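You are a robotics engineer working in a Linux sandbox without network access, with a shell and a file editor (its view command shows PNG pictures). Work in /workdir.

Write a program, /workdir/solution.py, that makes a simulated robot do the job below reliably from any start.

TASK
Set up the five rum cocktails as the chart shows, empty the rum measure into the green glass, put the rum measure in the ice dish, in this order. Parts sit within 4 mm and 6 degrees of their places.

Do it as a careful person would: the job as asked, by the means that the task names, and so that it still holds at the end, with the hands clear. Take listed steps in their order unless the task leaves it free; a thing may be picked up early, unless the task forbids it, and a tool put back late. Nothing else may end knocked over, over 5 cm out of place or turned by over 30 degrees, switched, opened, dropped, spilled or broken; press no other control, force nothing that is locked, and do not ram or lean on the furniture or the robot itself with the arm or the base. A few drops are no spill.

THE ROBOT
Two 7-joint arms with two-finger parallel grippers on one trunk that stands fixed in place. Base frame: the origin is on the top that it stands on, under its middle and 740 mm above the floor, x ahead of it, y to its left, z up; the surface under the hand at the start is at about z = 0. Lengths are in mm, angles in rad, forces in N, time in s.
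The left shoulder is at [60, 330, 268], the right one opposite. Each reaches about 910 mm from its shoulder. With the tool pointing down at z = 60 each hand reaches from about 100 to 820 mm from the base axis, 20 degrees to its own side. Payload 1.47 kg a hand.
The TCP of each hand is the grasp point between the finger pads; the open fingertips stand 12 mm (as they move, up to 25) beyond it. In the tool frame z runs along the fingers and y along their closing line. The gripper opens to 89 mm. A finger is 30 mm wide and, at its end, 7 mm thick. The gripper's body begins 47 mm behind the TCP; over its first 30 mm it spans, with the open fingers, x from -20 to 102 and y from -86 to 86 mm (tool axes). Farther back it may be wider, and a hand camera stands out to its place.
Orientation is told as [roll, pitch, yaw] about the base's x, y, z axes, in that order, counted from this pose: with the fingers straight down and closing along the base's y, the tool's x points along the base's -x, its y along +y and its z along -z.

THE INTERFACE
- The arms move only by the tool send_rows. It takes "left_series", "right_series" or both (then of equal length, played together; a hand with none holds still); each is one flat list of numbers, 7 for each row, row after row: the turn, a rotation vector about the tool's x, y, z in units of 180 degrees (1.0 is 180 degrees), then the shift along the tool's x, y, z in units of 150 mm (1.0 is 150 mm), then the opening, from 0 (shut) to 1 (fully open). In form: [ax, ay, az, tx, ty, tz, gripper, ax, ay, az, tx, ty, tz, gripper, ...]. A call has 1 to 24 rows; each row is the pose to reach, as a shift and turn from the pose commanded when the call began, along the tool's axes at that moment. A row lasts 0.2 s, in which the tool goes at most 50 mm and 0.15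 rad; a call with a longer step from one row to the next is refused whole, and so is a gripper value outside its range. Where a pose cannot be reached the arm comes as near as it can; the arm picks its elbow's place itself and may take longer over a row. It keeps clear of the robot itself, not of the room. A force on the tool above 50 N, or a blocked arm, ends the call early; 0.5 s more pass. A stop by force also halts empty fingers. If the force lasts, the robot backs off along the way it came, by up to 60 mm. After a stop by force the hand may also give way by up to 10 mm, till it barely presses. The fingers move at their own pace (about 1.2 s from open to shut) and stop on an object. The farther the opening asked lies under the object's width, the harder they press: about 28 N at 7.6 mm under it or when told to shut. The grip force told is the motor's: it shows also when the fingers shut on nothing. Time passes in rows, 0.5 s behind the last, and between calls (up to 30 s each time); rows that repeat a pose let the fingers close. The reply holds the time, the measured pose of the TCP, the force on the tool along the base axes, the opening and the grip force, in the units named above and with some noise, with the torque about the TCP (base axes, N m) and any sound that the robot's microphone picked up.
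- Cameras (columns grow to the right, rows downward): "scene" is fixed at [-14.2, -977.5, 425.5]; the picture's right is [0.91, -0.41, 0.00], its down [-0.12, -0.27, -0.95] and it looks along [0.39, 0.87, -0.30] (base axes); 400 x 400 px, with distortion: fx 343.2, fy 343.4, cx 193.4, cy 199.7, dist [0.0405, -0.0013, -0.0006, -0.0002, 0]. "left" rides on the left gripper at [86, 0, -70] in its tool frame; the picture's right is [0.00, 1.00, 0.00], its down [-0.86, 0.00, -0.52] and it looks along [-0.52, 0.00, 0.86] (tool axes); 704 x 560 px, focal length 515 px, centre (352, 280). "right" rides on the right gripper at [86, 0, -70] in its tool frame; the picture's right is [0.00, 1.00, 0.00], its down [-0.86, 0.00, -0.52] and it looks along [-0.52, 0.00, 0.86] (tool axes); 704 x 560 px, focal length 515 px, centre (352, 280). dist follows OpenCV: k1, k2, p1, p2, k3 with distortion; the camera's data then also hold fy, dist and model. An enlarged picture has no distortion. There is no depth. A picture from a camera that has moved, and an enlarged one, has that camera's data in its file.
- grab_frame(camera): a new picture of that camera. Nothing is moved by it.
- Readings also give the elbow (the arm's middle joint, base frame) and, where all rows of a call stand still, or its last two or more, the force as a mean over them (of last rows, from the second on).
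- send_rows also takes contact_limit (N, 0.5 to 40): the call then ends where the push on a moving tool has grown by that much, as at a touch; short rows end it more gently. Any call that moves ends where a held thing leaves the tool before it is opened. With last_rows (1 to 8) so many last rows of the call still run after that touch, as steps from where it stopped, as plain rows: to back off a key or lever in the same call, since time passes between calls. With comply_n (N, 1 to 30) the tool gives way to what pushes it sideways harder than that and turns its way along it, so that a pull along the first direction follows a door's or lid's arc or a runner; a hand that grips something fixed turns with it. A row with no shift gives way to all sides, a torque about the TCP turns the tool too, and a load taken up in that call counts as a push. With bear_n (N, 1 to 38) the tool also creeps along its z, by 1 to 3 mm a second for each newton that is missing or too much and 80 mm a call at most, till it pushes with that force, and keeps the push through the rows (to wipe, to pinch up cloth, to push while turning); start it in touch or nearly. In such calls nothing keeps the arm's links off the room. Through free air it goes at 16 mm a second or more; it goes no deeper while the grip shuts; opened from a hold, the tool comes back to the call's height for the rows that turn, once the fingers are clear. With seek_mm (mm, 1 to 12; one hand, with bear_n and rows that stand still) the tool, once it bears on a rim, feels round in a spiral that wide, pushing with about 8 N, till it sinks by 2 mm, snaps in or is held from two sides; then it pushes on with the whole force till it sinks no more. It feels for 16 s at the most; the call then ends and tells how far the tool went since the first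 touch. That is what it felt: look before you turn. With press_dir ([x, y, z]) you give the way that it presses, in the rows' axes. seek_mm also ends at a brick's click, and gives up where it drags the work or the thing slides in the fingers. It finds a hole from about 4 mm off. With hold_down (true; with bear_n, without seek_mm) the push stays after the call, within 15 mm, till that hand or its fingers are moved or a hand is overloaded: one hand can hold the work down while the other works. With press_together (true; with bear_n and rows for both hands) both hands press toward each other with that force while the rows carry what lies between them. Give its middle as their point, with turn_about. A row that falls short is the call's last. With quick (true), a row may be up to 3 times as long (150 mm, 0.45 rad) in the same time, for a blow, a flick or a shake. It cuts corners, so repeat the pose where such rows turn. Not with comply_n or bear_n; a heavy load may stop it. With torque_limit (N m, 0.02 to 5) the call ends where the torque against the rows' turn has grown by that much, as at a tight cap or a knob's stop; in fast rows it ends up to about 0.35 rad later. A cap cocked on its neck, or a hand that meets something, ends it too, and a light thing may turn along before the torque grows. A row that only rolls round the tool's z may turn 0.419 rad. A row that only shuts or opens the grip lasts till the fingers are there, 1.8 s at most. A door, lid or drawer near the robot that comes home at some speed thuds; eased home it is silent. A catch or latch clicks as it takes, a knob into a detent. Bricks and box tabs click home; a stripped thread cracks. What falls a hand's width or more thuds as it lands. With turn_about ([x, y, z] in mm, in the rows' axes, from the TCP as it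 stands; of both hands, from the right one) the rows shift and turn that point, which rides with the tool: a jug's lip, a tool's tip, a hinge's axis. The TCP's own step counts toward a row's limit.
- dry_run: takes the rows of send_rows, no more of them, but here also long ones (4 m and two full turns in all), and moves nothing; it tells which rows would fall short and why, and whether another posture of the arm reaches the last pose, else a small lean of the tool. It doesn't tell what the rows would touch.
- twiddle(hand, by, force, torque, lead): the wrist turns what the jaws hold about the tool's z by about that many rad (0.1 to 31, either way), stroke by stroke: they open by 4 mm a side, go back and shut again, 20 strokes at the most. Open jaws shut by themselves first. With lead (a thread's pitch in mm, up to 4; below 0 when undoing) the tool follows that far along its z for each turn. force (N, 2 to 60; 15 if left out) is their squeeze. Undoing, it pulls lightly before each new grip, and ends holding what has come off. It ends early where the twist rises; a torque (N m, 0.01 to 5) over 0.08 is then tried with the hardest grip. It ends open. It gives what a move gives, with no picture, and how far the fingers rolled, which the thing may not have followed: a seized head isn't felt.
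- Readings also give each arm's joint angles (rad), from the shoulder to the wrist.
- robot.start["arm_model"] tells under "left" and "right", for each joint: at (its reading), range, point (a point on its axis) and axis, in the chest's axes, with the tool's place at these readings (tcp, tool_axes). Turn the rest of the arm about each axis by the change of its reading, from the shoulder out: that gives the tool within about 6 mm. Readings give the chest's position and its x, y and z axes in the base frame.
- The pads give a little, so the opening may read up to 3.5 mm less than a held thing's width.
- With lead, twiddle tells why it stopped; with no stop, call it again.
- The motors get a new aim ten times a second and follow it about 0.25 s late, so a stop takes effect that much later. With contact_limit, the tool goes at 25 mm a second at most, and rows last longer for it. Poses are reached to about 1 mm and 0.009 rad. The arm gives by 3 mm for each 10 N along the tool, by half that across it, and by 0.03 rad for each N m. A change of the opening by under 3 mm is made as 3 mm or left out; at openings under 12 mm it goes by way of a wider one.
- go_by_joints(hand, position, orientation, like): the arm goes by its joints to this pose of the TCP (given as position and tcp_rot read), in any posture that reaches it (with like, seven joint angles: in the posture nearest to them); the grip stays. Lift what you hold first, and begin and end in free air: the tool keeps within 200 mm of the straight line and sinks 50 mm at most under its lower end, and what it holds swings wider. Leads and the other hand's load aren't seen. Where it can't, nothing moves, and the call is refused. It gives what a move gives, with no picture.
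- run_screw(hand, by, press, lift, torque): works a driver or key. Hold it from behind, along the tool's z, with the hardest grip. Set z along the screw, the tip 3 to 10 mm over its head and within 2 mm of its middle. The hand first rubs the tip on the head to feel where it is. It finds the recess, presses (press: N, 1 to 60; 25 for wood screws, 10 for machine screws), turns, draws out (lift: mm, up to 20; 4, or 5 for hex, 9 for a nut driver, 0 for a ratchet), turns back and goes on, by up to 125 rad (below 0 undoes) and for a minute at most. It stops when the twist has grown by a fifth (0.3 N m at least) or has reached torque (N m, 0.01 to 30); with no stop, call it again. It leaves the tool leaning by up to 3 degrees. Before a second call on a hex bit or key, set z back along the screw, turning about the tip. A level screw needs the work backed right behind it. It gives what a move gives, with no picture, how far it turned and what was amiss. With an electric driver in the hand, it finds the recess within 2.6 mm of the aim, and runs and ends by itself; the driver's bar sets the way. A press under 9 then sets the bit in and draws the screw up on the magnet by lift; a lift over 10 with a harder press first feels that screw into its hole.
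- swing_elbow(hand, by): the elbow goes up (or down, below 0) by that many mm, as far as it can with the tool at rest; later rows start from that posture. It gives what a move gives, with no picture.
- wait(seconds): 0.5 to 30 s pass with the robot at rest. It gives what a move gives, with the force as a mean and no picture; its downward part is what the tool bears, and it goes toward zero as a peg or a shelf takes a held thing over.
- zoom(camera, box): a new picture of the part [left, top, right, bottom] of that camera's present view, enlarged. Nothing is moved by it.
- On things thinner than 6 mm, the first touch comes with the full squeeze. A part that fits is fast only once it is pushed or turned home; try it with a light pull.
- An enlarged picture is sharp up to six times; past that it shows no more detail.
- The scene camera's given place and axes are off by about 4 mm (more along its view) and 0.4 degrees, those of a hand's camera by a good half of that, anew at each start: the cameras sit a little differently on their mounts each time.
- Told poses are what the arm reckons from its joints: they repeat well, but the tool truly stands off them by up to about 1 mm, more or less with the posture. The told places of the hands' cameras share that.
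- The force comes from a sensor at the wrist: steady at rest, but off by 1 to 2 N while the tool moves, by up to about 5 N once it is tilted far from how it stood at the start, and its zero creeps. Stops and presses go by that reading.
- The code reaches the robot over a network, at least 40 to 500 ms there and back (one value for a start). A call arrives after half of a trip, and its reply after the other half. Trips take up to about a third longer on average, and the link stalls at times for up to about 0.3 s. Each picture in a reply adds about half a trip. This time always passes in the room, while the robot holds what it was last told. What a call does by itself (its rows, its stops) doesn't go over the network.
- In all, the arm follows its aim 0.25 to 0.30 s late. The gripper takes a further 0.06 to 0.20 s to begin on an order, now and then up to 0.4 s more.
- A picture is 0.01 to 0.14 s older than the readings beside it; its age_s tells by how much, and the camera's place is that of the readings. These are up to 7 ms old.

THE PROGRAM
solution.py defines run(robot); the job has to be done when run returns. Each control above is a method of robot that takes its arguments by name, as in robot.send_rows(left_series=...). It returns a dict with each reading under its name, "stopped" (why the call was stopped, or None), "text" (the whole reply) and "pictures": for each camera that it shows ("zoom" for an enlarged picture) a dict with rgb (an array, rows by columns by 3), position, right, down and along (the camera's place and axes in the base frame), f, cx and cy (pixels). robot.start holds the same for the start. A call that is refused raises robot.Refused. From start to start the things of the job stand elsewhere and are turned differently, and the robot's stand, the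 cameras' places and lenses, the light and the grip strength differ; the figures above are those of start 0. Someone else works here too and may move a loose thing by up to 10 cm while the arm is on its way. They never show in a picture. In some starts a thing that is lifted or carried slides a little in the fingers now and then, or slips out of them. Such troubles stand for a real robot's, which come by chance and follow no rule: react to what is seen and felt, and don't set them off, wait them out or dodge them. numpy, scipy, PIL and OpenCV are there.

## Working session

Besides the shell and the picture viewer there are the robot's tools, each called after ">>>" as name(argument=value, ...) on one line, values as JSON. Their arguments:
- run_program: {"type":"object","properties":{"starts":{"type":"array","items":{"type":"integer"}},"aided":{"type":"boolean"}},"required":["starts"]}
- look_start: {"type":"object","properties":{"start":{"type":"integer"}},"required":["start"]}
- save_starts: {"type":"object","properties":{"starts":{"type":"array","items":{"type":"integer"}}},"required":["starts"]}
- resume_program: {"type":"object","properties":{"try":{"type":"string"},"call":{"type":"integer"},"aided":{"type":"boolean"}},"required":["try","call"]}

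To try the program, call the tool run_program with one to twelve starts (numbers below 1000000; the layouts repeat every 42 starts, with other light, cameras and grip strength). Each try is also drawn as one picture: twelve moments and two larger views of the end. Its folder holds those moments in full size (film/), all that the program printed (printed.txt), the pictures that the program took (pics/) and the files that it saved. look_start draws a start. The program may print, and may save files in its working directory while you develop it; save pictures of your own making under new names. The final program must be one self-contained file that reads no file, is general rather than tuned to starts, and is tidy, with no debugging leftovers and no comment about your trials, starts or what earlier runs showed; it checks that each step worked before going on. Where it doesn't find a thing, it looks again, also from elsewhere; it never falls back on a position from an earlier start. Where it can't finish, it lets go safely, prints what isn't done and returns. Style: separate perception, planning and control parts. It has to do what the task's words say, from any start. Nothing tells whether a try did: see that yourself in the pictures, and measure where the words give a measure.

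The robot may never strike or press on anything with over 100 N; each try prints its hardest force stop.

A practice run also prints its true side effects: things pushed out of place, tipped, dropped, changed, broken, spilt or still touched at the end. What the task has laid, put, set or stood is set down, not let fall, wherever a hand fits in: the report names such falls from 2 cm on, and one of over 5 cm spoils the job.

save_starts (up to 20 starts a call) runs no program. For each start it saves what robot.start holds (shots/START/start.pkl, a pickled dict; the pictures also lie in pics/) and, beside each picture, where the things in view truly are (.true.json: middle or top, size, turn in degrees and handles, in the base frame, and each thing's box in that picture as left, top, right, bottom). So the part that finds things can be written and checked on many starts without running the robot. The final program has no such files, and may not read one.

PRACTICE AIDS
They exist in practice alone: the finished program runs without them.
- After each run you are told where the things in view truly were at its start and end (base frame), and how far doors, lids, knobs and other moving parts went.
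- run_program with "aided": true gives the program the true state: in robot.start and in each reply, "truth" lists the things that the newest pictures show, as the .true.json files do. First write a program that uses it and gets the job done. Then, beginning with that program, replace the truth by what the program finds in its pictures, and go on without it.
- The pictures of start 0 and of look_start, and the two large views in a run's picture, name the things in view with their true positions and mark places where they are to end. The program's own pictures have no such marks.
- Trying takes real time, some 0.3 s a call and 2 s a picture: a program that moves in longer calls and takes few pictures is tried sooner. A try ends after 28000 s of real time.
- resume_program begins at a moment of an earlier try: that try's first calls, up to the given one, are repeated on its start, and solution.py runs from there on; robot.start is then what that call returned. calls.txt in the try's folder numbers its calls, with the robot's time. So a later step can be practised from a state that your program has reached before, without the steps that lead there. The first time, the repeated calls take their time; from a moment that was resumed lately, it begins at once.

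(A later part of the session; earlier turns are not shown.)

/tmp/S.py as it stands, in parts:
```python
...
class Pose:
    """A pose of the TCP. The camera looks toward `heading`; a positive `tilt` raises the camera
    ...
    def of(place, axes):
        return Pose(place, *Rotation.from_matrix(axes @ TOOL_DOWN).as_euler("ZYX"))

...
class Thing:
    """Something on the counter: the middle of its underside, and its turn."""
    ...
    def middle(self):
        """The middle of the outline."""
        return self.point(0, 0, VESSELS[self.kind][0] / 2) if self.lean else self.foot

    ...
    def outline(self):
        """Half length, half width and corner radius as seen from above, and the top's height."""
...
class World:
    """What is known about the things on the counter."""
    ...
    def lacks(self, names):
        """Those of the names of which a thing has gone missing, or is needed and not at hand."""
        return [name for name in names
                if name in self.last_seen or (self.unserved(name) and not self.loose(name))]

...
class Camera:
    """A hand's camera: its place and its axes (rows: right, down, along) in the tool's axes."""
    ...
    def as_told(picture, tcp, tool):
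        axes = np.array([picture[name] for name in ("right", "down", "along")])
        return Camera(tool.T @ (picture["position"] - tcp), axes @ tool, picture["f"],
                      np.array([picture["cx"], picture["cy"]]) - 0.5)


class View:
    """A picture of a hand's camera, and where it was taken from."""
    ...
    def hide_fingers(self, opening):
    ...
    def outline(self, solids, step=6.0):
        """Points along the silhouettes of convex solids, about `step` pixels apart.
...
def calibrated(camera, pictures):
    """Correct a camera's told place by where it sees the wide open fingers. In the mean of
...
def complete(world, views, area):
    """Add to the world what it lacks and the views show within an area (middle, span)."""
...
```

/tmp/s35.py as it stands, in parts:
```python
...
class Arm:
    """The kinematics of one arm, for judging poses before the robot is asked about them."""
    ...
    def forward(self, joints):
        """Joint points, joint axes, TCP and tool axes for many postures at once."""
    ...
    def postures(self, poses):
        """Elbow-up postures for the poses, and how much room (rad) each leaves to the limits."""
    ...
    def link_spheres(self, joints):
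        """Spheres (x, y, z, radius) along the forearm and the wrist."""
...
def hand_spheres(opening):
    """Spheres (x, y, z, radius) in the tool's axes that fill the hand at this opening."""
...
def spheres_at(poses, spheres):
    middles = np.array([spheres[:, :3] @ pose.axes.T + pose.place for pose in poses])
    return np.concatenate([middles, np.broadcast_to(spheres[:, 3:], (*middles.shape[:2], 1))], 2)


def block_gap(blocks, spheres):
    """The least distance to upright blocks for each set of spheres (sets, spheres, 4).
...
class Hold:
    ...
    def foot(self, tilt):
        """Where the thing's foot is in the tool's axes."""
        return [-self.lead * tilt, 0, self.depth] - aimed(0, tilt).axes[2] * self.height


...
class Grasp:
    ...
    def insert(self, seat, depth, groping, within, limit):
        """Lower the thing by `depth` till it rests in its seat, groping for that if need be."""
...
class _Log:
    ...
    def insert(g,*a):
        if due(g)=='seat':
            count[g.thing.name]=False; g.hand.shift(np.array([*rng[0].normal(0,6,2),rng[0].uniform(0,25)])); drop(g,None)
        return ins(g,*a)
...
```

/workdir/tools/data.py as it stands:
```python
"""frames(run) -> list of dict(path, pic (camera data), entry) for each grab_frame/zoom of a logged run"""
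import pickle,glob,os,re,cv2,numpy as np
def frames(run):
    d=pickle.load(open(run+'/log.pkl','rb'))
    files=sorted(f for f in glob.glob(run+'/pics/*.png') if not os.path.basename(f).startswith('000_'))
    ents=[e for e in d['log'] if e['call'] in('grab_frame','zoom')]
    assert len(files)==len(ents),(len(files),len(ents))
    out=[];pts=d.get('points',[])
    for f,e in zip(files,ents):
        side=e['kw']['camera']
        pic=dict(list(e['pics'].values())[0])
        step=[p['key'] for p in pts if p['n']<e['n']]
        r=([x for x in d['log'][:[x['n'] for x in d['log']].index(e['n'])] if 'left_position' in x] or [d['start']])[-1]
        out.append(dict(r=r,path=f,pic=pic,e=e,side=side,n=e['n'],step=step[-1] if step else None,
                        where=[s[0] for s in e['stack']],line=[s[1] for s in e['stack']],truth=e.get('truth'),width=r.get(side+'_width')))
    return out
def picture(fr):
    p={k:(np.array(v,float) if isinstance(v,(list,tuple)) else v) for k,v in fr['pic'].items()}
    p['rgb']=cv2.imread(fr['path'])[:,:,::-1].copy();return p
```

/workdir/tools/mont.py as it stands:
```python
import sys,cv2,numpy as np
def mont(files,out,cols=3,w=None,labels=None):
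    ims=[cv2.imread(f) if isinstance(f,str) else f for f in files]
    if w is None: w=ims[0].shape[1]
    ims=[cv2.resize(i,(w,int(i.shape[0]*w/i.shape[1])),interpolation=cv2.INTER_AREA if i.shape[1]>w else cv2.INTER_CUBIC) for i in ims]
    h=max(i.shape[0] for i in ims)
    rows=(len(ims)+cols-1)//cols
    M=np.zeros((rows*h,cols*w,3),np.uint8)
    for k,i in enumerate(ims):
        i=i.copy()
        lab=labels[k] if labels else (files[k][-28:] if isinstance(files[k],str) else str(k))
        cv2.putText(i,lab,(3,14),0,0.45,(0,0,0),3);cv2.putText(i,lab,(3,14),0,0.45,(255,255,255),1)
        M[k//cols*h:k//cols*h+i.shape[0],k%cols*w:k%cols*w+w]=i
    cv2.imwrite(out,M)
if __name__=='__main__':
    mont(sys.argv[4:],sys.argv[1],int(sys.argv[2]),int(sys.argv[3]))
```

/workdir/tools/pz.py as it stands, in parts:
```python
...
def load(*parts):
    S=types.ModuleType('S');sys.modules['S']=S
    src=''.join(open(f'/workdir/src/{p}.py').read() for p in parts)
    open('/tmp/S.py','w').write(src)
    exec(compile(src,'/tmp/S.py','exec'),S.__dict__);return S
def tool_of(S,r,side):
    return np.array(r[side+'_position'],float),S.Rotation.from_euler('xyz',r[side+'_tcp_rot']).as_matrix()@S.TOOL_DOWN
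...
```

```bash
cd /workdir && wc runs/038_start18/printed.txt; cat runs/038_start18/calls.txt | head -40; cat /tmp/r4.py; cat tools/pz.py | head -80; cat runs/038_start18/pics/005_left.json
```

```text
0 0 0 runs/038_start18/printed.txt
1 4.7 s go_by_joints
2 5.4 s dry_run
3 9.9 s send_rows
4 10.4 s grab_frame
5 11.2 s dry_run
6 14.0 s send_rows
7 14.6 s grab_frame
8 15.5 s dry_run
9 18.3 s send_rows
10 18.8 s grab_frame
11 22.0 s go_by_joints
12 22.6 s dry_run
13 27.1 s send_rows
14 27.6 s grab_frame
15 32.3 s go_by_joints
16 34.8 s go_by_joints
17 35.5 s dry_run
18 39.0 s send_rows
19 39.5 s grab_frame
20 40.5 s dry_run
21 43.3 s send_rows
22 43.8 s grab_frame
23 44.8 s dry_run
24 47.5 s send_rows
25 48.1 s grab_frame
26 51.4 s go_by_joints
27 52.0 s dry_run
28 56.4 s send_rows
29 56.9 s grab_frame
import sys;sys.path.insert(0,'/workdir/tools')
from pz import *
from multiprocessing import Pool
S=load('1_facts','2a_core','2b_find');S.print=lambda *a:0
def job(run):
    F=open_run(S,run);N=[n for n in F if F[n]['width']>88 and F[n]['where'][-2]=='look_at'][:8];V=[F[n]['view']() for n in N]
    T=[t for n in N for t in F[n]['truth']];w=S.World();S.complete(w,V,S.COUNTER)
    bad=[]
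    for t in w.things:
        tt=[x for x in truths(T,t.kind) if t.kind!='glass' or x[2].startswith(t.colour)]
        e=min([np.hypot(*(x[0]-t.foot)[:2]) for x in tt],default=-1)
        if e>6: bad.append((t.name,round(e)))
    return run[-11:],w.lacks(S.NEEDED),len(w.things),bad
if __name__=='__main__':
    runs=[r for r in sorted(glob.glob('/workdir/runs/0[23]*_*')) if r.split('/')[-1][:3] in sys.argv[1:] and glob.glob(r+'/log.pkl')]
    with Pool(2) as P: R=P.map(job,runs)
    print(len(R),[r for r in R if r[1] or r[2]!=17 or r[3]])
"""perception test helpers"""
import sys,types,glob,pickle,json,cv2,numpy as np
sys.path.insert(0,'/workdir/tools')
from data import frames,picture
from mont import mont
np.set_printoptions(precision=2,suppress=True,linewidth=170)
def load(*parts):
    S=types.ModuleType('S');sys.modules['S']=S
    src=''.join(open(f'/workdir/src/{p}.py').read() for p in parts)
    open('/tmp/S.py','w').write(src)
    exec(compile(src,'/tmp/S.py','exec'),S.__dict__);return S
def tool_of(S,r,side):
    return np.array(r[side+'_position'],float),S.Rotation.from_euler('xyz',r[side+'_tcp_rot']).as_matrix()@S.TOOL_DOWN
def view_of(S,fr,cam=None):
    p=picture(fr);t=tool_of(S,fr['r'],fr['side'])
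    v=S.View(p['rgb'],cam or S.Camera.as_told(p,*t),*t);v.hide_fingers(fr['width']);return v
def start_view(S,n,side,cal=True):
    d=pickle.load(open(f'/workdir/shots/{n}/start.pkl','rb'))
    p={k:(np.array(v) if isinstance(v,(list,tuple)) else v) for k,v in d['pictures'][side].items()}
    t=tool_of(S,d,side);c=S.Camera.as_told(p,*t)
    if cal: c=S.calibrated(c,[p['rgb']])
    v=S.View(p['rgb'],c,*t);v.hide_fingers(d[side+'_width'])
    v.truth=json.load(open(glob.glob(f'/workdir/shots/{n}/pics/*{side}.true.json')[0]));return v
def load_run(S,run):
    F=frames('/workdir/runs/'+run);cams={}
    for side in('left','right'):
        G=[f for f in F if f['side']==side and f['step'] and f['step'][0]=='survey' and f['width']>88]
        cams[side]=S.calibrated(S.Camera.as_told(picture(G[0]),*tool_of(S,G[0]['r'],side)),[picture(f)['rgb'] for f in G])
    for f in F: f['view']=lambda f=f: view_of(S,f,cams[f['side']])
    return F,cams
RUNS=['024_start26','024_start5','024_start8','024_start17','020_start0','020_start2']
def draw(view,solids=(),origin=None,axes=None,im=None,col=(0,255,0),k=1):
    if im is None:
        im=cv2.resize((view.rgb*(0.6+0.4*view.clear[...,None])).astype(np.uint8)[:,:,::-1],None,fx=k,fy=k,interpolation=cv2.INTER_CUBIC)
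    if solids:
        P=view.outline([(origin+c@axes.T,s) for c,s in solids])[0]
        for u in (view.project(P)+0.5)*k-0.5: cv2.circle(im,(int(u[0]*8),int(u[1]*8)),8,col,-1,cv2.LINE_AA,3)
    return im
def rect(v,o,u,w,hu,hw,s,grid=10):
    a=np.arange(-hu*s,hu*s+1)/s;b=np.arange(-hw*s,hw*s+1)/s
    P=np.array(o,float)+a[None,:,None]*np.array(u)+b[::-1,None,None]*np.array(w)
    uv=v.project(P).astype(np.float32)
    im=np.clip(cv2.remap(v.rgb,uv,None,cv2.INTER_CUBIC),0,255).astype(np.uint8)[:,:,::-1].copy()
    if grid:
        ov=im.copy()
        for x in range(-int(hu//grid)*grid,int(hu)+1,grid): cv2.line(ov,(int((x+hu)*s),0),(int((x+hu)*s),9999),(255,255,0) if x else (255,0,255),1)
        for y in range(-int(hw//grid)*grid,int(hw)+1,grid): cv2.line(ov,(0,int((hw-y)*s)),(9999,int((hw-y)*s)),(255,255,0) if y else (255,0,255),1)
        im=cv2.addWeighted(im,.6,ov,.4,0)
    return im
def tr(f,name): return [t for t in f['truth'] if t['name'].startswith(name)]
NAMES={'glass':'glass','measure':'rum measure','board':'tasting board','dish':'dish','rack':'garnish rack','ice':'ice block'}
def truths(T,kind):
    """list of (foot,yaw,name) from truth entries"""
    out={}
    for t in T:
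        n=t['name']
        if n==NAMES.get(kind) or (kind=='glass' and n.endswith('glass')) or n.startswith(kind+' w'):
            p=np.array([*t.get('centre',t.get('top'))[:2],t.get('foot_top_z',[0])[0]],float)
            out[tuple(p)]=(p,np.radians(t['yaw']),n)
        if kind=='rack' and n=='orange wheel' and t['foot_top_z'][0]==5 and not any(x['name']=='garnish rack' for x in T):
            a=np.radians(t['yaw']);p=np.array([t['centre'][0]+68*np.sin(a),t['centre'][1]-68*np.cos(a),0]);out[tuple(p)]=(p,a,'rack')
    return list(out.values())
def load_sets(S):
    out=[]
    for a,d,t in pickle.load(open('/tmp/sets.pkl','rb')):
        v=S.View.__new__(S.View);v.__dict__.update(d);v.camera=S.Camera(**d['camera'])
        out.append((a,v,t['things'] if isinstance(t,dict) else t))
    return out
def wake(v):
    import copy
    w=copy.copy(v);w.rgb=v.rgb.astype(np.float32);w.clear=v.clear.astype(np.float32);return w
def open_run(S,run):
    run=run if '/' in run else '/workdir/runs/'+run
    F=frames(run);pts=pickle.load(open(run+'/log.pkl','rb'))['points']
    cams={s:S.Camera(**h['cam']) for s,h in zip(('left','right'),pts[-1]['hands'])} if len(pts)>1 else {s:(lambda G:S.calibrated(S.Camera.as_told(picture(G[0]),*tool_of(S,G[0]['r'],s)),[picture(f)['rgb'] for f in G]))([f for f in F if f['side']==s and f['width']>88][:4]) for s in('left','right')}
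    for f in F: f['view']=lambda f=f: view_of(S,f,cams[f['side']])
    return {f['n']:f for f in F}
def grid(ims,cols,path='/tmp/o.png',k=1):
    ims=[cv2.resize(i,None,fx=k,fy=k,interpolation=cv2.INTER_AREA) for i in ims] if k!=1 else list(ims)
    ims+=[ims[0]*0]*(-len(ims)%cols)
{"position": [329.5, 70.2, 519.5], "right": [-1.0, 0.0007, -0.0011], "down": [0.0007, 1.0, 0.0012], "along": [0.0011, 0.0012, -1.0], "f": 515.3, "cx": 352.0, "cy": 280.0, "age_s": 0.041}
```

```bash
cd /workdir && ls shots/18/ 2>/dev/null; cat > /tmp/s18.py <<'EOF'
import sys;sys.path.insert(0,'/workdir/tools')
from pz import *
import time,resource,faulthandler
faulthandler.dump_traceback_later(100,exit=True)
S=load('1_facts','2a_core','2b_find')
d=pickle.load(open('/workdir/shots/18/start.pkl','rb'))
V=[]
for side in('left','right'):
    p={k:(np.array(v) if isinstance(v,(list,tuple)) else v) for k,v in d['pictures'][side].items()}
    t=tool_of(S,d,side);told=S.Camera.as_told(p,*t);pics=[p['rgb']];cam=told
    for f in sorted(glob.glob(f'/workdir/runs/038_start18/pics/*{side}.png'))[1:]:
        j=json.load(open(f[:-3]+'json'));rgb=cv2.imread(f)[:,:,::-1]
        ax=np.array([j['right'],j['down'],j['along']]);tool=ax.T@told.axes
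        tcp=np.array(j['position'])-tool@told.place
        pics.append(rgb);cam=S.calibrated(told,pics) or cam
        v=S.View(rgb,cam,tcp,tool);v.hide_fingers(88.8);V.append(v)
w=S.World();t=time.time()
S.complete(w,V,S.COUNTER);print(time.time()-t,resource.getrusage(0).ru_maxrss/1e3)
for t in w.things: print(t)
print(w.lacks(S.STANDING))
EOF
python3 /tmp/s18.py 2>&1 | tail -50
```

```text
pics
start.pkl
cand board [222.62 116.77] 0.82 True
cand board [209.91  25.65] 0.67 False
cand board [235.49 207.88] 0.66 False
cand board [197.27 120.32] 0.41 False
cand dish [149.82 487.68] 0.86 True
cand dish [152.86 480.39] 0.48 False
cand dish [607.06 206.39] 0.42 True
cand dish [ 383.38 -864.53] 0.4 True
cand rack [ 432.75 -245.35] 0.74 True
cand rack [ 412.99 -242.17] 0.58 False
cand rack [ 446.05 -247.43] 0.55 False
cand rack [ 462.96 -250.15] 0.37 False
cand glass [389.33 -10.67] 0.92 True
cand glass [368.97 241.87] 0.87 True
cand glass [443.37 405.73] 0.87 True
cand glass [465.89 218.33] 0.85 True
cand glass [489.81 -56.3 ] 0.82 True
colours ['green', 'blue', 'orange', 'yellow', 'red'] [[69, 0, 0, 1, 0], [0, 0, 64, 1, 3], [0, 1, 0, 0, 1], [0, 0, 2, 0, 19], [0, 0, 0, 5, 0]]
cand measure [480.42 302.32] 0.63 True
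  ice peaks [0.53, 0.53, 0.46, 0.09]
21.94207215309143 683.024
Thing(kind='board', foot=array([222.62, 116.77,   0.  ]), yaw=np.float64(1.430414688256071), colour=None, served=False, lean=0.0)
Thing(kind='dish', foot=array([149.82, 487.68,   0.  ]), yaw=np.float64(0.44214687623202564), colour=None, served=False, lean=0.0)
Thing(kind='rack', foot=array([ 432.75, -245.35,    0.  ]), yaw=np.float64(1.4131030355465395), colour=None, served=False, lean=0.0)
Thing(kind='glass', foot=array([389.33, -10.67,   0.  ]), yaw=np.float64(0.0), colour='green', served=False, lean=0.0)
Thing(kind='glass', foot=array([368.97, 241.87,   0.  ]), yaw=np.float64(0.0), colour='orange', served=False, lean=0.0)
Thing(kind='glass', foot=array([443.37, 405.73,   0.  ]), yaw=np.float64(0.0), colour='blue', served=False, lean=0.0)
Thing(kind='glass', foot=array([465.89, 218.33,   0.  ]), yaw=np.float64(0.0), colour='red', served=False, lean=0.0)
Thing(kind='glass', foot=array([489.81, -56.3 ,   0.  ]), yaw=np.float64(0.0), colour='yellow', served=False, lean=0.0)
Thing(kind='measure', foot=array([480.42, 302.32,   0.  ]), yaw=np.float64(0.0), colour=None, served=False, lean=0.0)
Thing(kind='ice', foot=array([163.82, 527.64,   4.  ]), yaw=np.float64(0.44214687623202564), colour=None, served=False, lean=0.0)
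Thing(kind='ice', foot=array([133.86, 446.76,   4.  ]), yaw=np.float64(0.5468666313516855), colour=None, served=False, lean=0.0)
Thing(kind='ice', foot=array([188.86, 473.68,   4.  ]), yaw=np.float64(0.33742712111236584), colour=None, served=False, lean=0.0)
Thing(kind='orange', foot=array([ 499.91, -256.03,    5.  ]), yaw=np.float64(1.4131030355465395), colour=None, served=False, lean=0.0)
Thing(kind='lemon', foot=array([ 466.33, -250.69,    5.  ]), yaw=np.float64(1.4131030355465395), colour=None, served=False, lean=0.0)
Thing(kind='lime', foot=array([ 432.75, -245.35,    5.  ]), yaw=np.float64(1.4131030355465395), colour=None, served=False, lean=0.0)
Thing(kind='pineapple', foot=array([ 399.17, -240.01,    5.  ]), yaw=np.float64(1.4131030355465395), colour=None, served=False, lean=0.0)
Thing(kind='lime', foot=array([ 365.6 , -234.67,    5.  ]), yaw=np.float64(1.4131030355465395), colour=None, served=False, lean=0.0)
[]
```

```bash
free -m; cat /sys/fs/cgroup/memory.max /sys/fs/cgroup/memory.peak /sys/fs/cgroup/memory.events 2>/dev/null; cat /sys/fs/cgroup/memory/memory.limit_in_bytes /sys/fs/cgroup/memory/memory.oom_control /sys/fs/cgroup/memory/memory.max_usage_in_bytes 2>/dev/null; dmesg 2>/dev/null | tail -5; ls -la --time-style=full-iso /workdir/runs/038_start18 /workdir/runs/038_start12 | head -30
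```

```text
               total        used        free      shared  buff/cache   available
Mem:            3984         325        3373          13         518        3659
Swap:              0           0           0
9223372036854771712
oom_kill_disable 0
under_oom 0
oom_kill 0
4003926016
/workdir/runs/038_start12:
total 3348
drwxr-xr-x  4 agent agent    4096 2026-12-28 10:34:23.656645634 +0000 .
drwxr-xr-x 88 agent agent    4096 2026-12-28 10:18:34.800610954 +0000 ..
-rw-r--r--  1 agent agent   11732 1970-01-01 00:00:00.000000000 +0000 calls.txt
drwxr-xr-x  2 agent agent    4096 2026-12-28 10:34:23.588645631 +0000 film
-rw-r--r--  1 agent agent 1235882 1970-01-01 00:00:00.000000000 +0000 film.png
-rw-r--r--  1 agent agent 2031433 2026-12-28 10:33:57.112644663 +0000 log.pkl
-rw-r--r--  1 agent agent   10248 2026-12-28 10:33:57.081268363 +0000 log.txt
drwxr-xr-x  2 agent agent   12288 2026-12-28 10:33:49.591611659 +0000 pics
-rw-r--r--  1 agent agent     121 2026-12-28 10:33:57.081268363 +0000 printed.txt
-rw-r--r--  1 agent agent  104155 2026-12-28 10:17:53.752030901 +0000 solution.py

/workdir/runs/038_start18:
total 1428
drwxr-xr-x  4 agent agent    4096 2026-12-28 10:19:27.272612871 +0000 .
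drwxr-xr-x 88 agent agent    4096 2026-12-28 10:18:34.800610954 +0000 ..
-rw-r--r--  1 agent agent     575 1970-01-01 00:00:00.000000000 +0000 calls.txt
drwxr-xr-x  2 agent agent    4096 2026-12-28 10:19:27.164612867 +0000 film
-rw-r--r--  1 agent agent 1331261 1970-01-01 00:00:00.000000000 +0000 film.png
drwxr-xr-x  2 agent agent    4096 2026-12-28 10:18:58.224687819 +0000 pics
-rw-r--r--  1 agent agent       0 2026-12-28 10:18:10.161535303 +0000 printed.txt
-rw-r--r--  1 agent agent  104155 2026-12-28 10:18:09.801102115 +0000 solution.py
```

```bash
cd /workdir && cat /tmp/p1.py; echo; grep -n -A60 "== garnish yellow" runs/038_start12/log.txt | cut -c1-170
```

```text
import sys,pickle,numpy as np
d=pickle.load(open(sys.argv[1]+'/log.pkl','rb'))
a,b=int(sys.argv[2]),int(sys.argv[3]); names=sys.argv[4:]
for e in d['log'][a-1:b]:
    t=e.get('truth')
    s='left' if 'left_series' in e['kw'] or e['kw'].get('hand')=='left' or e['kw'].get('camera')=='left' else 'right'
    print(e['n'],e['call'],list(e['pics']),e.get(s+'_position'),e.get(s+'_tcp_rot'),e.get(s+'_contact_force'),e.get(s+'_width'),e.get(s+'_finger_force'))
    if t:
        for x in (t if isinstance(t,list) else [t]):
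            if isinstance(x,dict) and any(n in x.get('name','') for n in names): print('    ',{k:v for k,v in x.items() if k not in('box','boxes')})

137:[399] == garnish yellow
138-[402] plan right -0.25 1.94
139-[407]   loc rack [-0.05 -0.15 -0.81] 0.0 s0.77 m0.68 v1.00
140-[407]   loc pineapple [-0.35  0.2   0.22] 0.0 s0.63 m0.39 v1.00
141-[409]   loc pineapple [-0.19  0.33  0.03] 0.0 s0.75 m0.37 v1.00
142-[418]   loc yellow glass [0.39 0.55 0.05] 0.0 s0.58 m0.08 v0.89
143-[420]   loc yellow glass [-0.25  0.11  0.44] 0.0 s0.64 m0.09 v0.63
144-[422]   missed [0. 0. 0.] [-0.35 -0.45 23.91]
145-[428]   insert [-0.52  0.85  0.  ] [-0.45  0.65  0.11] [-0.6  0.9  0.2]
146-[431]   loc pineapple [-0.79  1.19  0.36] 0.0 s0.66 m0.57 v1.00
147-[431] == garnish red
148-[434] plan right -0.25 2.0
149-[438]   loc rack [-0.49  0.32 -0.85] 0.1 s0.83 m0.66 v1.00
150-[438]   loc lemon [-0.3  -0.13  0.16] 0.0 s0.85 m0.44 v1.00
151-[440]   loc lemon [ 0.52 -0.19 -0.04] 0.0 s0.73 m0.33 v1.00
152-[448]   loc red glass [0.88 0.27 0.31] 0.0 s0.61 m0.13 v0.89
153-[450]   loc red glass [-0.27 -0.31  0.41] 0.0 s0.69 m0.09 v0.62
154-[454]   insert [0. 0. 0.] [-0.07 -0.05  0.  ] [-0.4  0.7  0.4]
155-[457]   loc lemon [-0.32  0.81  0.15] 0.0 s0.67 m0.50 v1.00
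156-[457] == add_rum
157-[461] plan right 0.95 2.07
158-[465]   loc measure [ 0.51 -0.69  0.39] 0.0 s0.55 m0.19 v1.00
159-[467]   loc measure [ 0.    0.04 -0.71] 0.0 s0.49 m0.22 v1.00
160-[476]   loc green glass [ 0.03 -0.26  0.86] 0.0 s0.79 m0.64 v0.84
161-[479]   rum 0.22
162-[484]   held [-0.49  0.    0.79] -0.7 s0.59
163-[484]   rum 0.05
164-[489]   held [-0.38  0.    0.4 ] -0.6 s0.56
165-[490]   out of sight dish
166-[492]   loc dish [ 1.06 -0.12 -1.46] -0.0 s0.88 m0.00 v0.43
167-[493]   held [-0.37  0.    0.53] -0.6 s0.61
168-[497]   insert [0. 0. 0.] [3.67 0.26 1.3 ] [-0.9  1.5 -0.9]
169-[500]   loc measure [2.99 0.5  0.98] 0.0 s0.49 m0.17 v1.00
170-[500] Trouble: the measure is not in the middle of the dish.
171-[502] DRY (row 8: the arm is stretched; short by 6.0 mm and 0.035 rad; no clear 
172-[503] DRY (row 16: the arm is stretched; short by 2.0 mm and 0.052 rad; no clear
173-[504] DRY (row 16: the arm is stretched; short by 2.0 mm and 0.052 rad; no clear
174-[509] plan right 0.95 2.07
175-[513]   loc measure [ 0.09 -0.23  0.35] 0.0 s0.55 m0.20 v1.00
176-[515]   loc measure [-0.07  0.43  0.54] 0.0 s0.44 m0.18 v0.97
177-[524]   held [-0.05  0.    0.49] -0.2 s0.56
178-[525]   out of sight dish
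179-[527]   loc dish [-0.01  0.12 -1.39] 0.1 s0.88 m0.00 v0.43
180-[528]   held [-0.07  0.    0.62] -0.2 s0.58
181-[532]   insert [0. 0. 0.] [0.61 0.46 0.1 ] [-0.9  1.8 -0.1]
182-[535]   loc measure [ 0.22 -0.19  0.05] 0.0 s0.40 m0.18 v1.00
183-[535] == stand_clear
184-[537] DRY (row 8: the arm is stretched; short by 8.0 mm and 0.052 rad; no clear 
185-[538] DRY (row 16: the arm is stretched; short by 3.0 mm and 0.07 rad; no clear 
186-[539] DRY (row 16: the arm is stretched; short by 3.0 mm and 0.07 rad; no clear 
187-[542] All done.
188-real 962s {'go_by_joints': 41, 'dry_run': 40, 'send_rows': 584, 'grab_frame': 110, 'wait': 4}
```

```bash
cd /workdir && grep -n -A60 "== add_rum" runs/038_start19/log.txt | cut -c1-190; sed -n '470,540p' runs/038_start19/calls.txt | cut -c1-150 | grep -v "dry_run"
```

```text
146:[446] == add_rum
147-[450] plan right 0.95 1.72
148-[454]   loc measure [1.62 0.4  0.59] 0.0 s0.77 m0.22 v1.00
149-[456]   loc measure [ 0.04 -0.02  1.33] 0.0 s0.79 m0.22 v0.95
150-[465]   loc green glass [0.52 0.17 0.9 ] 0.0 s0.62 m0.65 v0.85
151-[468]   rum 0.24
152-[473]   held [-0.4   0.    1.05] -0.3 s0.52
153-[473]   rum 0.05
154-[478]   held [-0.35  0.    0.91] -0.2 s0.61
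155-[479]   out of sight dish
156-[481]   loc dish [0.25 0.15 0.58] -0.2 s0.85 m0.00 v0.45
157-[482]   held [-0.35  0.    0.96] -0.2 s0.57
158-[485] Trouble: the right arm fell short.
159-[486] Trouble: the right arm fell short.
160-[488]   held [-0.35  0.    0.9 ] -0.2 s0.62
161-[500] plan right 0.95 1.72
162-[504]   loc measure [-0.    0.24  0.74] 0.0 s0.78 m0.38 v1.00
163-[506]   loc measure [0.03 0.04 1.38] 0.0 s0.75 m0.32 v1.00
164-[515]   held [-0.14  0.    1.09] -0.0 s0.63
165-[516]   out of sight dish
166-[518]   loc dish [-0.06  0.29 -0.45] -0.1 s0.86 m0.00 v0.45
167-[519]   held [-0.13  0.    1.16] -0.0 s0.57
168-[523] STOP stopped in row 8 (right hand): the arm was blocked (forearm on something outside); the commanded pose is now the measured one
169-[523] Trouble: stopped in row 8 (right hand): the arm was blocked (forearm on something outside); the commanded pose is now the measured one.
170-[525]   held [-0.14  0.    1.11] -0.0 s0.63
171-[538] plan right 0.95 1.72
172-[542]   loc measure [-0.49 -1.05  0.83] 0.0 s0.78 m0.36 v1.00
173-[544]   loc measure [0.16 0.16 1.38] 0.0 s0.74 m0.32 v0.95
174-[553]   held [-0.04  0.    1.05] -0.2 s0.64
175-[554]   out of sight dish
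176-[556]   loc dish [-0.02  0.18 -0.61] 0.0 s0.87 m0.00 v0.44
177-[557]   held [-0.03  0.    1.12] -0.2 s0.57
178-[560]   insert [0. 0. 0.] [-0.08  0.22 -0.1 ] [ 0.5  0.6 -0.2]
179-[563]   loc measure [-0.13 -0.35  1.23] 0.0 s0.69 m0.40 v0.95
180-[563] == stand_clear
181-[565] DRY (row 6: the arm is stretched; short by 13.0 mm and 0.087 rad; no clear
182-[566] DRY (row 16: the arm is stretched; short by 2.0 mm and 0.087 rad; no clear
183-[567] DRY (row 16: the arm is stretched; short by 2.0 mm and 0.087 rad; no clear
184-[570] All done.
185-real 985s {'go_by_joints': 35, 'dry_run': 35, 'send_rows': 610, 'grab_frame': 103, 'wait': 5}
470 728.1 s send_rows
471 731.7 s wait
472 735.8 s send_rows
473 735.9 s grab_frame
474 737.6 s send_rows
476 741.4 s send_rows
477 744.8 s send_rows
478 744.9 s grab_frame
479 745.4 s grab_frame
480 751.0 s send_rows
481 751.1 s grab_frame
482 751.3 s grab_frame
483 752.9 s send_rows
484 754.4 s send_rows
485 756.4 s send_rows
486 759.0 s send_rows
487 760.3 s send_rows
488 760.4 s grab_frame
490 766.4 s send_rows
491 771.1 s send_rows
492 775.7 s send_rows
493 781.3 s send_rows
494 782.8 s send_rows
495 785.9 s send_rows
496 787.3 s send_rows
497 789.3 s send_rows
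498 791.0 s send_rows
501 793.2 s send_rows
503 794.8 s send_rows
504 794.9 s grab_frame
505 796.6 s send_rows
506 796.7 s grab_frame
507 798.0 s send_rows
508 801.7 s send_rows
509 803.6 s send_rows
510 805.5 s send_rows
511 808.1 s send_rows
513 812.6 s send_rows
514 816.6 s send_rows
515 816.7 s grab_frame
516 817.1 s grab_frame
517 823.0 s send_rows
518 823.1 s grab_frame
519 823.3 s grab_frame
520 824.9 s send_rows
521 826.3 s send_rows
522 828.4 s send_rows
523 830.5 s send_rows
524 833.1 s send_rows
525 833.2 s grab_frame
527 839.2 s send_rows
528 843.8 s send_rows
529 848.4 s send_rows
530 854.1 s send_rows
531 855.5 s send_rows
532 857.0 s send_rows
533 859.9 s send_rows
534 861.1 s send_rows
535 863.2 s send_rows
536 864.9 s send_rows
539 867.1 s send_rows
```

```bash
cd /workdir && cat > /tmp/l1.py <<'EOF'
import sys;sys.path.insert(0,'/workdir/tools')
from pz import *
S=load('1_facts','2a_core','2b_find','3_planning')
def show(run,ns,side='right'):
    d=pickle.load(open(f'/workdir/runs/{run}/log.pkl','rb'))
    arm=S.Arm(d['start']['arm_model'][side],np.array(d['start']['chest position']))
    things=[S.Thing(**t) for t in [p for p in d['points'] if p['n']<=ns[0]][-1]['things']]
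    for n in ns:
        e=d['log'][n-1];j=np.array([e[side+'_joint angles']]);pts,ax,tcp,tool=arm.forward(j)
        pose=S.Pose.of(*tool_of(S,e,side))
        pj=arm.postures([pose])[0]
        print(n,e['call'],'tcp',pose.place,pose.angles,'j',j[0],'planned',pj[0],'F',e[side+'_contact_force'])
        print('   elbow',pts[0,3],'p4',pts[0,4],'wrist',pts[0,5],'flange',pts[0,6],'planned wrist',arm.forward(pj)[0][0,[3,5]].ravel())
        L=arm.link_spheres(j)
        g=sorted((float(S.block_gap([(*t.middle[:2],t.yaw,*t.outline)],L)[0]),t.name,t.foot.round(),t.outline[3]) for t in things)[:2]
        H=S.spheres_at([pose],S.hand_spheres(42))
        h=sorted((float(S.block_gap([(*t.middle[:2],t.yaw,*t.outline)],H)[0]),t.name) for t in things if t.kind not in('measure','dish'))[:1]
        print('   gaps',[(round(a),b,c,d) for a,b,c,d in g],h)
show('038_start12',[494,495,496,497,498,530,531,532])
show('038_start19',[483,484,485,486,521,522,523,558,559,560])
d=pickle.load(open(f'/workdir/runs/038_start19/log.pkl','rb'));print(d['start']['arm_model']['right'])
EOF
python3 /tmp/l1.py
```

```text
494 send_rows tcp [295.3 339.3  64.5] [-0.78  0.95 -0.  ] j [ 0.27  1.64  1.43  1.31 -0.74  0.84 -1.18] planned [ 0.87  0.98  0.21  1.29  1.    0.96 -2.02] F [-1.0, 1.5, -0.9]
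   elbow [ 327.75 -202.95  239.47] p4 [400.22 136.05 184.01] wrist [400.22 136.05 184.01] flange [381.67 253.32 151.19] planned wrist [ 226.23 -114.76  389.    376.    162.77  234.74]
   gaps [(56, 'orange', array([ 300., -103.,   64.]), np.float64(119.5)), (58, 'lime', array([294.,  80.,  70.]), np.float64(113.5))] [(112.15646888725348, 'green glass')]
495 send_rows tcp [298.  339.1  63.7] [-0.78  0.95 -0.  ] j [ 0.27  1.64  1.43  1.3  -0.73  0.85 -1.19] planned [ 0.87  0.98  0.21  1.28  0.99  0.96 -2.02] F [-1.1, 1.6, -1.0]
   elbow [ 327.75 -202.95  239.47] p4 [403.31 135.38 184.02] wrist [403.31 135.38 184.02] flange [385.51 252.7  150.98] planned wrist [ 227.46 -114.73  387.23  378.71  162.48  233.84]
   gaps [(56, 'orange', array([ 300., -103.,   64.]), np.float64(119.5)), (59, 'lime', array([294.,  80.,  70.]), np.float64(113.5))] [(113.0096222862827, 'green glass')]
496 send_rows tcp [298.4 338.9  56.9] [-0.78  0.95 -0.  ] j [ 0.27  1.65  1.42  1.29 -0.73  0.84 -1.2 ] planned [ 0.87  1.    0.21  1.27  0.99  0.96 -2.03] F [-1.0, 1.5, -1.0]
   elbow [ 326.84 -201.75  236.48] p4 [402.54 135.94 177.44] wrist [402.54 135.94 177.44] flange [384.99 253.09 143.63] planned wrist [ 228.75 -113.63  383.37  379.07  162.69  227.48]
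   gaps [(52, 'orange', array([ 300., -103.,   64.]), np.float64(119.5)), (55, 'lime', array([294.,  80.,  70.]), np.float64(113.5))] [(109.70178661094951, 'board')]
497 send_rows tcp [301.7 339.5  45.4] [-0.78  0.95  0.01] j [ 0.28  1.67  1.41  1.28 -0.73  0.84 -1.22] planned [ 0.87  1.03  0.22  1.26  0.99  0.95 -2.04] F [-0.9, 1.5, -0.9]
   elbow [ 325.58 -200.39  231.78] p4 [403.75 135.64 166.79] wrist [403.75 135.64 166.79] flange [387.78 252.7  131.92] planned wrist [ 231.37 -111.68  375.58  380.96  163.32  216.67]
   gaps [(46, 'orange', array([ 300., -103.,   64.]), np.float64(119.5)), (49, 'lime', array([294.,  80.,  70.]), np.float64(113.5))] [(103.13177445197442, 'board')]
498 send_rows tcp [301.2 339.7  45.6] [-0.78  0.95  0.01] j [ 0.28  1.67  1.41  1.28 -0.73  0.83 -1.22] planned [ 0.87  1.02  0.22  1.26  0.99  0.94 -2.04] F [-1.0, 1.5, -0.5]
   elbow [ 325.58 -200.39  231.78] p4 [403.07 135.8  166.79] wrist [403.07 135.8  166.79] flange [387.16 252.93 132.12] planned wrist [ 230.97 -111.66  376.17  380.04  163.46  217.01]
   gaps [(46, 'orange', array([ 300., -103.,   64.]), np.float64(119.5)), (49, 'lime', array([294.,  80.,  70.]), np.float64(113.5))] [(103.28341269386951, 'board')]
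530 send_rows tcp [298.2 340.1  64.5] [-0.78  0.95  0.  ] j [ 0.89  0.98  0.18  1.27  1.    0.97 -2.02] planned [ 0.87  0.99  0.21  1.27  0.99  0.96 -2.01] F [-1.1, 1.6, -0.6]
   elbow [ 225.25 -113.07  387.31] p4 [379.16 163.41 235.25] wrist [379.16 163.41 235.25] flange [385.11 254.04 152.04] planned wrist [ 227.21 -114.28  386.77  378.73  163.57  234.81]
   gaps [(99, 'green glass', array([279., 104.,  13.]), np.float64(95.0)), (101, 'measure', array([466., 251.,   0.]), np.float64(56.0))] [(114.39084660726888, 'green glass')]
531 send_rows tcp [298.3 340.1  58.2] [-0.78  0.95  0.  ] j [ 0.89  1.    0.19  1.27  1.    0.97 -2.03] planned [ 0.87  1.    0.21  1.27  0.99  0.96 -2.02] F [-1.1, 1.5, -0.8]
   elbow [ 226.2  -111.74  383.5 ] p4 [378.88 163.92 228.74] wrist [378.88 163.92 228.74] flange [384.8  254.09 145.02] planned wrist [ 228.22 -113.22  383.37  378.62  163.86  228.91]
   gaps [(94, 'green glass', array([279., 104.,  13.]), np.float64(95.0)), (95, 'measure', array([466., 251.,   0.]), np.float64(56.0))] [(111.60505820077955, 'board')]
532 send_rows tcp [298.4 340.2  44.9] [-0.78  0.95  0.  ] j [ 0.88  1.02  0.19  1.25  1.    0.96 -2.04] planned [ 0.87  1.03  0.22  1.26  0.99  0.95 -2.04] F [-0.9, 1.8, -0.1]
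   elbow [ 228.32 -109.45  375.84] p4 [378.58 164.92 216.48] wrist [378.58 164.92 216.48] flange [384.54 254.42 132.05] planned wrist [ 230.4  -110.96  375.67  378.55  164.53  216.28]
   gaps [(84, 'measure', array([466., 251.,   0.]), np.float64(56.0)), (87, 'green glass', array([279., 104.,  13.]), np.float64(95.0))] [(103.12207268964497, 'board')]
483 send_rows tcp [359.3 414.3  68.1] [-1.3   0.95  0.01] j [ 0.43  1.65  1.36  1.13 -1.08  0.46 -0.58] planned [ 0.94  1.09  0.29  1.14  1.07  0.45 -1.72] F [0.6, 0.5, -1.1]
   elbow [ 302.7  -160.53  234.93] p4 [378.89 174.07 160.32] wrist [378.89 174.07 160.32] flange [389.9  296.71 155.65] planned wrist [214.8  -92.25 358.66 334.74 207.84 221.19]
   gaps [(11, 'lime', array([353.,  71.,  70.]), np.float64(113.5)), (25, 'green glass', array([340.,  94.,  13.]), np.float64(95.0))] [(117.66695221866792, 'green glass')]
484 send_rows tcp [353.9 415.   64.3] [-1.3   0.95  0.01] j [ 0.44  1.65  1.35  1.14 -1.09  0.44 -0.57] planned [ 0.95  1.09  0.3   1.15  1.08  0.44 -1.74] F [0.7, 0.4, -1.3]
   elbow [ 302.49 -160.44  233.79] p4 [375.19 174.1  155.55] wrist [375.19 174.1  155.55] flange [385.54 296.8  151.15] planned wrist [213.4  -91.24 358.4  329.38 209.12 218.19]
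   gaps [(7, 'lime', array([353.,  71.,  70.]), np.float64(113.5)), (21, 'green glass', array([340.,  94.,  13.]), np.float64(95.0))] [(113.91943070417426, 'green glass')]
485 send_rows tcp [356.  415.1  61.3] [-1.3   0.95  0.02] j [ 0.44  1.65  1.35  1.14 -1.09  0.44 -0.58] planned [ 0.94  1.1   0.3   1.14  1.09  0.44 -1.75] F [0.5, 0.6, -1.1]
   elbow [ 301.65 -159.56  232.28] p4 [375.07 174.56 152.91] wrist [375.07 174.56 152.91] flange [386.14 297.21 148.89] planned wrist [214.26 -90.79 355.72 330.53 209.27 215.1 ]
   gaps [(5, 'lime', array([353.,  71.,  70.]), np.float64(113.5)), (19, 'green glass', array([340.,  94.,  13.]), np.float64(95.0))] [(111.93631778957302, 'green glass')]
486 send_rows tcp [351.5 414.9 179.2] [-1.31  0.94 -0.01] j [ 0.4   1.46  1.42  1.2  -1.04  0.58 -0.47] planned [ 0.97  0.88  0.23  1.21  0.96  0.54 -1.5 ] F [0.3, 0.3, -1.0]
   elbow [ 309.   -168.24  291.51] p4 [380.57 174.86 269.46] wrist [380.57 174.86 269.46] flange [382.81 298.04 267.48] planned wrist [ 197.29 -110.8   415.66  331.35  199.34  319.91]
   gaps [(107, 'lime', array([353.,  71.,  70.]), np.float64(113.5)), (112, 'orange', array([ 353., -112.,   64.]), np.float64(119.5))] [(202.98451539431858, 'green glass')]
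521 send_rows tcp [355.8 413.3  64.3] [-1.31  0.95 -0.  ] j [ 0.43  1.63  1.33  1.15 -1.03  0.43 -0.6 ] planned [ 0.94  1.09  0.29  1.14  1.09  0.46 -1.74] F [0.5, 0.4, -1.5]
   elbow [ 303.11 -160.76  236.8 ] p4 [375.66 173.12 155.6 ] wrist [375.66 173.12 155.6 ] flange [387.33 295.66 150.23] planned wrist [215.   -92.22 358.25 333.65 207.19 218.23]
   gaps [(7, 'lime', array([353.,  71.,  70.]), np.float64(113.5)), (22, 'green glass', array([340.,  94.,  13.]), np.float64(95.0))] [(113.45783331412508, 'green glass')]
522 send_rows tcp [355.5 413.3  57.6] [-1.31  0.95 -0.01] j [ 0.44  1.64  1.32  1.14 -1.03  0.43 -0.61] planned [ 0.94  1.11  0.3   1.14  1.09  0.45 -1.75] F [0.5, 0.2, -1.0]
   elbow [ 302.31 -160.21  233.73] p4 [375.55 172.86 149.88] wrist [375.55 172.86 149.88] flange [387.99 295.31 144.13] planned wrist [215.67 -91.15 354.19 333.42 207.7  212.23]
   gaps [(2, 'lime', array([353.,  71.,  70.]), np.float64(113.5)), (17, 'green glass', array([340.,  94.,  13.]), np.float64(95.0))] [(109.31870725555692, 'green glass')]
523 send_rows tcp [362.9 413.8  56.3] [-1.29  0.96  0.03] j [ 0.44  1.65  1.32  1.13 -1.02  0.41 -0.63] planned [ 0.93  1.12  0.3   1.12  1.1   0.44 -1.77] F [0.5, 0.6, -1.3]
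   elbow [ 301.41 -159.1   232.89] p4 [378.03 172.89 147.77] wrist [378.03 172.89 147.77] flange [392.55 295.15 142.95] planned wrist [217.28 -90.94 350.6  336.61 207.81 209.74]
   gaps [(1, 'lime', array([353.,  71.,  70.]), np.float64(113.5)), (15, 'green glass', array([340.,  94.,  13.]), np.float64(95.0))] [(108.41666011307166, 'green glass')]
558 send_rows tcp [354.6 413.6  63. ] [-1.31  0.95 -0.  ] j [ 0.45  1.59  1.27  1.16 -0.94  0.4  -0.63] planned [ 0.94  1.09  0.29  1.15  1.1   0.45 -1.75] F [0.3, 0.3, -1.5]
   elbow [ 302.58 -158.64  245.41] p4 [372.2  173.99 156.87] wrist [372.2  173.99 156.87] flange [385.86 296.28 150.53] planned wrist [214.78 -91.9  357.78 332.45 207.55 217.02]
   gaps [(10, 'lime', array([353.,  71.,  70.]), np.float64(113.5)), (25, 'green glass', array([340.,  94.,  13.]), np.float64(95.0))] [(112.06351514152632, 'green glass')]
559 send_rows tcp [354.2 413.8  57.1] [-1.31  0.95 -0.  ] j [ 0.45  1.61  1.27  1.15 -0.94  0.39 -0.64] planned [ 0.94  1.11  0.3   1.14  1.1   0.45 -1.76] F [0.4, 0.4, -1.2]
   elbow [ 301.67 -157.84  241.99] p4 [371.58 173.92 150.48] wrist [371.58 173.92 150.48] flange [385.96 296.11 143.85] planned wrist [215.28 -90.85 354.06 332.07 208.18 211.69]
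   gaps [(4, 'lime', array([353.,  71.,  70.]), np.float64(113.5)), (19, 'green glass', array([340.,  94.,  13.]), np.float64(95.0))] [(108.52741270447859, 'green glass')]
560 send_rows tcp [355.2 414.   44.1] [-1.31  0.95 -0.  ] j [ 0.46  1.63  1.26  1.13 -0.93  0.38 -0.67] planned [ 0.94  1.14  0.3   1.12  1.1   0.45 -1.78] F [0.5, 0.6, -0.2]
   elbow [ 299.32 -155.8   234.84] p4 [371.16 174.2  138.58] wrist [371.16 174.2  138.58] flange [387.28 296.12 130.99] planned wrist [216.9  -88.78 344.85 333.12 209.14 199.7 ]
   gaps [(-6, 'lime', array([353.,  71.,  70.]), np.float64(113.5)), (8, 'green glass', array([340.,  94.,  13.]), np.float64(95.0))] [(101.71472525946598, 'green glass')]
{'at': [1.11771, -0.70529, -0.41312, 2.00154, -0.2714, 1.7949, -2.40733], 'range': [[-3.05433, 3.05433], [-2.02458, 2.05949], [-3.05433, 3.05433], [-0.05236, 3.15905], [-3.05433, 3.05433], [-1.65806, 3.10669], [-3.05433, 3.05433]], 'point': [[60.0, -330.0, 0.0], [60.0, -330.0, 0.0], [-23.2, -500.8, 223.1], [11.8, -477.1, 254.3], [261.3, -279.7, 403.0], [261.3, -279.7, 403.0], [317.8, -228.9, 306.0]], 'axis': [[0.0, 0.0, 1.0], [-0.8991, 0.4378, 0.0], [-0.2838, -0.5828, 0.7614], [-0.6897, 0.6758, 0.2602], [0.7239, 0.6534, 0.2215], [-0.6699, 0.7425, -0.0013], [0.0004, -0.0014, -1.0]], 'slides': [False, False, False, False, False, False, False], 'tcp': [317.8, -229.1, 156.2], 'tool_axes': [[-1.0, 0.0002, -0.0004], [0.0002, 1.0, -0.0014], [0.0004, -0.0014, -1.0]]}
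```

View /workdir/runs/038_start19/film.png

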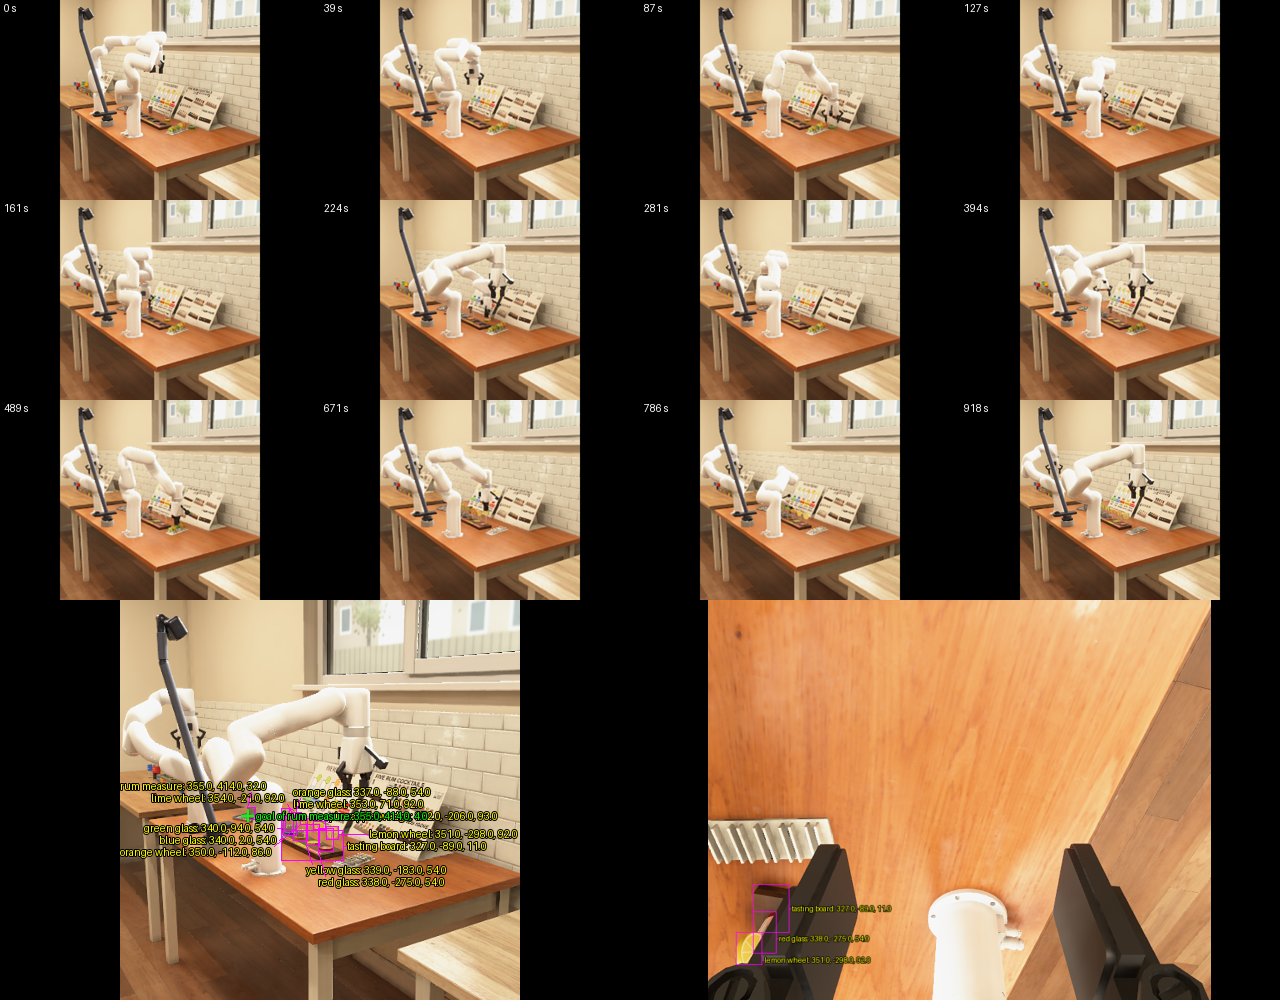

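```bash
cd /workdir && cat > /tmp/l2.py <<'EOF'
import sys;sys.path.insert(0,'/workdir/tools')
from pz import *
S=load('1_facts','2a_core','2b_find','3_planning')
import collections
for run in sorted(glob.glob('/workdir/runs/*')):
    if run.split('/')[-1][:3] not in sys.argv[1:] or not glob.glob(run+'/log.pkl'): continue
    d=pickle.load(open(run+'/log.pkl','rb'));out=[]
    for side in('left','right'):
        arm=S.Arm(d['start']['arm_model'][side],np.array(d['start']['chest position']))
        E=[e for e in d['log'] if e['call']=='send_rows' and side+'_series' in e['kw']]
        if not E: continue
        j=np.array([e[side+'_joint angles'] for e in E]);pts=arm.forward(j)[0]
        pj=arm.postures([S.Pose.of(*tool_of(S,e,side)) for e in E])[0];pp=arm.forward(pj)[0]
        sag=pp[:,3,2]-pts[:,3,2]
        by=collections.defaultdict(list)
        for e,s,p,jj in zip(E,sag,pts,j):
            st=[a for a,b in e['stack'] if a in('place_glass','add_ice','garnish','add_rum','stand_clear')]
            by[st[0] if st else '?'].append((p[3,2],s,abs(jj[2])))
        out+=[f"{side[0]}.{k[:7]} z{min(x[0] for x in v):.0f} s{max(x[1] for x in v):.0f}" for k,v in by.items() if max(x[1] for x in v)>40 or min(x[0] for x in v)<340]
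    print(run[-11:],' | '.join(out))
EOF
python3 /tmp/l2.py 028 029 030 038
```

```text
028_start29 
029_start29 
030_start18 l.? z250 s300 | r.? z356 s98
030_start19 l.? z449 s112 | r.? z307 s230
030_start20 l.? z338 s216 | r.? z299 s252
030_start21 l.? z252 s292 | r.? z366 s184
030_start22 l.? z259 s289 | r.? z312 s232
030_start23 l.? z285 s256 | r.? z248 s308
038_start12 l.place_g z450 s70 | l.add_ice z339 s96 | r.place_g z450 s97 | r.? z298 s143 | r.add_ice z402 s125 | r.add_rum z232 s151
038_start19 l.place_g z450 s67 | r.place_g z441 s101 | r.? z292 s124 | r.add_rum z232 s125 | r.stand_c z474 s78
038_start20 l.place_g z444 s68 | r.place_g z449 s98 | r.add_rum z361 s82
038_start29 l.place_g z450 s98 | l.? z289 s271 | l.add_ice z430 s122 | l.add_rum z248 s278 | l.stand_c z493 s68 | r.place_g z449 s99
/038_start3 l.place_g z455 s66 | l.? z394 s171 | l.add_ice z414 s114 | l.add_rum z365 s174 | r.place_g z448 s101
038_start36 l.place_g z450 s71 | r.place_g z404 s98 | r.garnish z409 s76 | r.add_rum z336 s27
038_start37 l.place_g z452 s73 | l.add_ice z398 s146 | r.place_g z447 s99
038_start38 l.place_g z454 s87 | l.? z444 s122 | l.add_ice z461 s87 | l.garnish z445 s41 | l.add_rum z415 s120 | r.place_g z392 s98
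038_start39 l.place_g z455 s66 | l.add_ice z477 s52 | l.? z426 s138 | l.add_rum z402 s140 | r.place_g z390 s102
038_start40 l.place_g z446 s70 | r.place_g z448 s100 | r.add_rum z264 s53 | r.stand_c z505 s46
038_start41 l.place_g z454 s67 | r.place_g z451 s98
```

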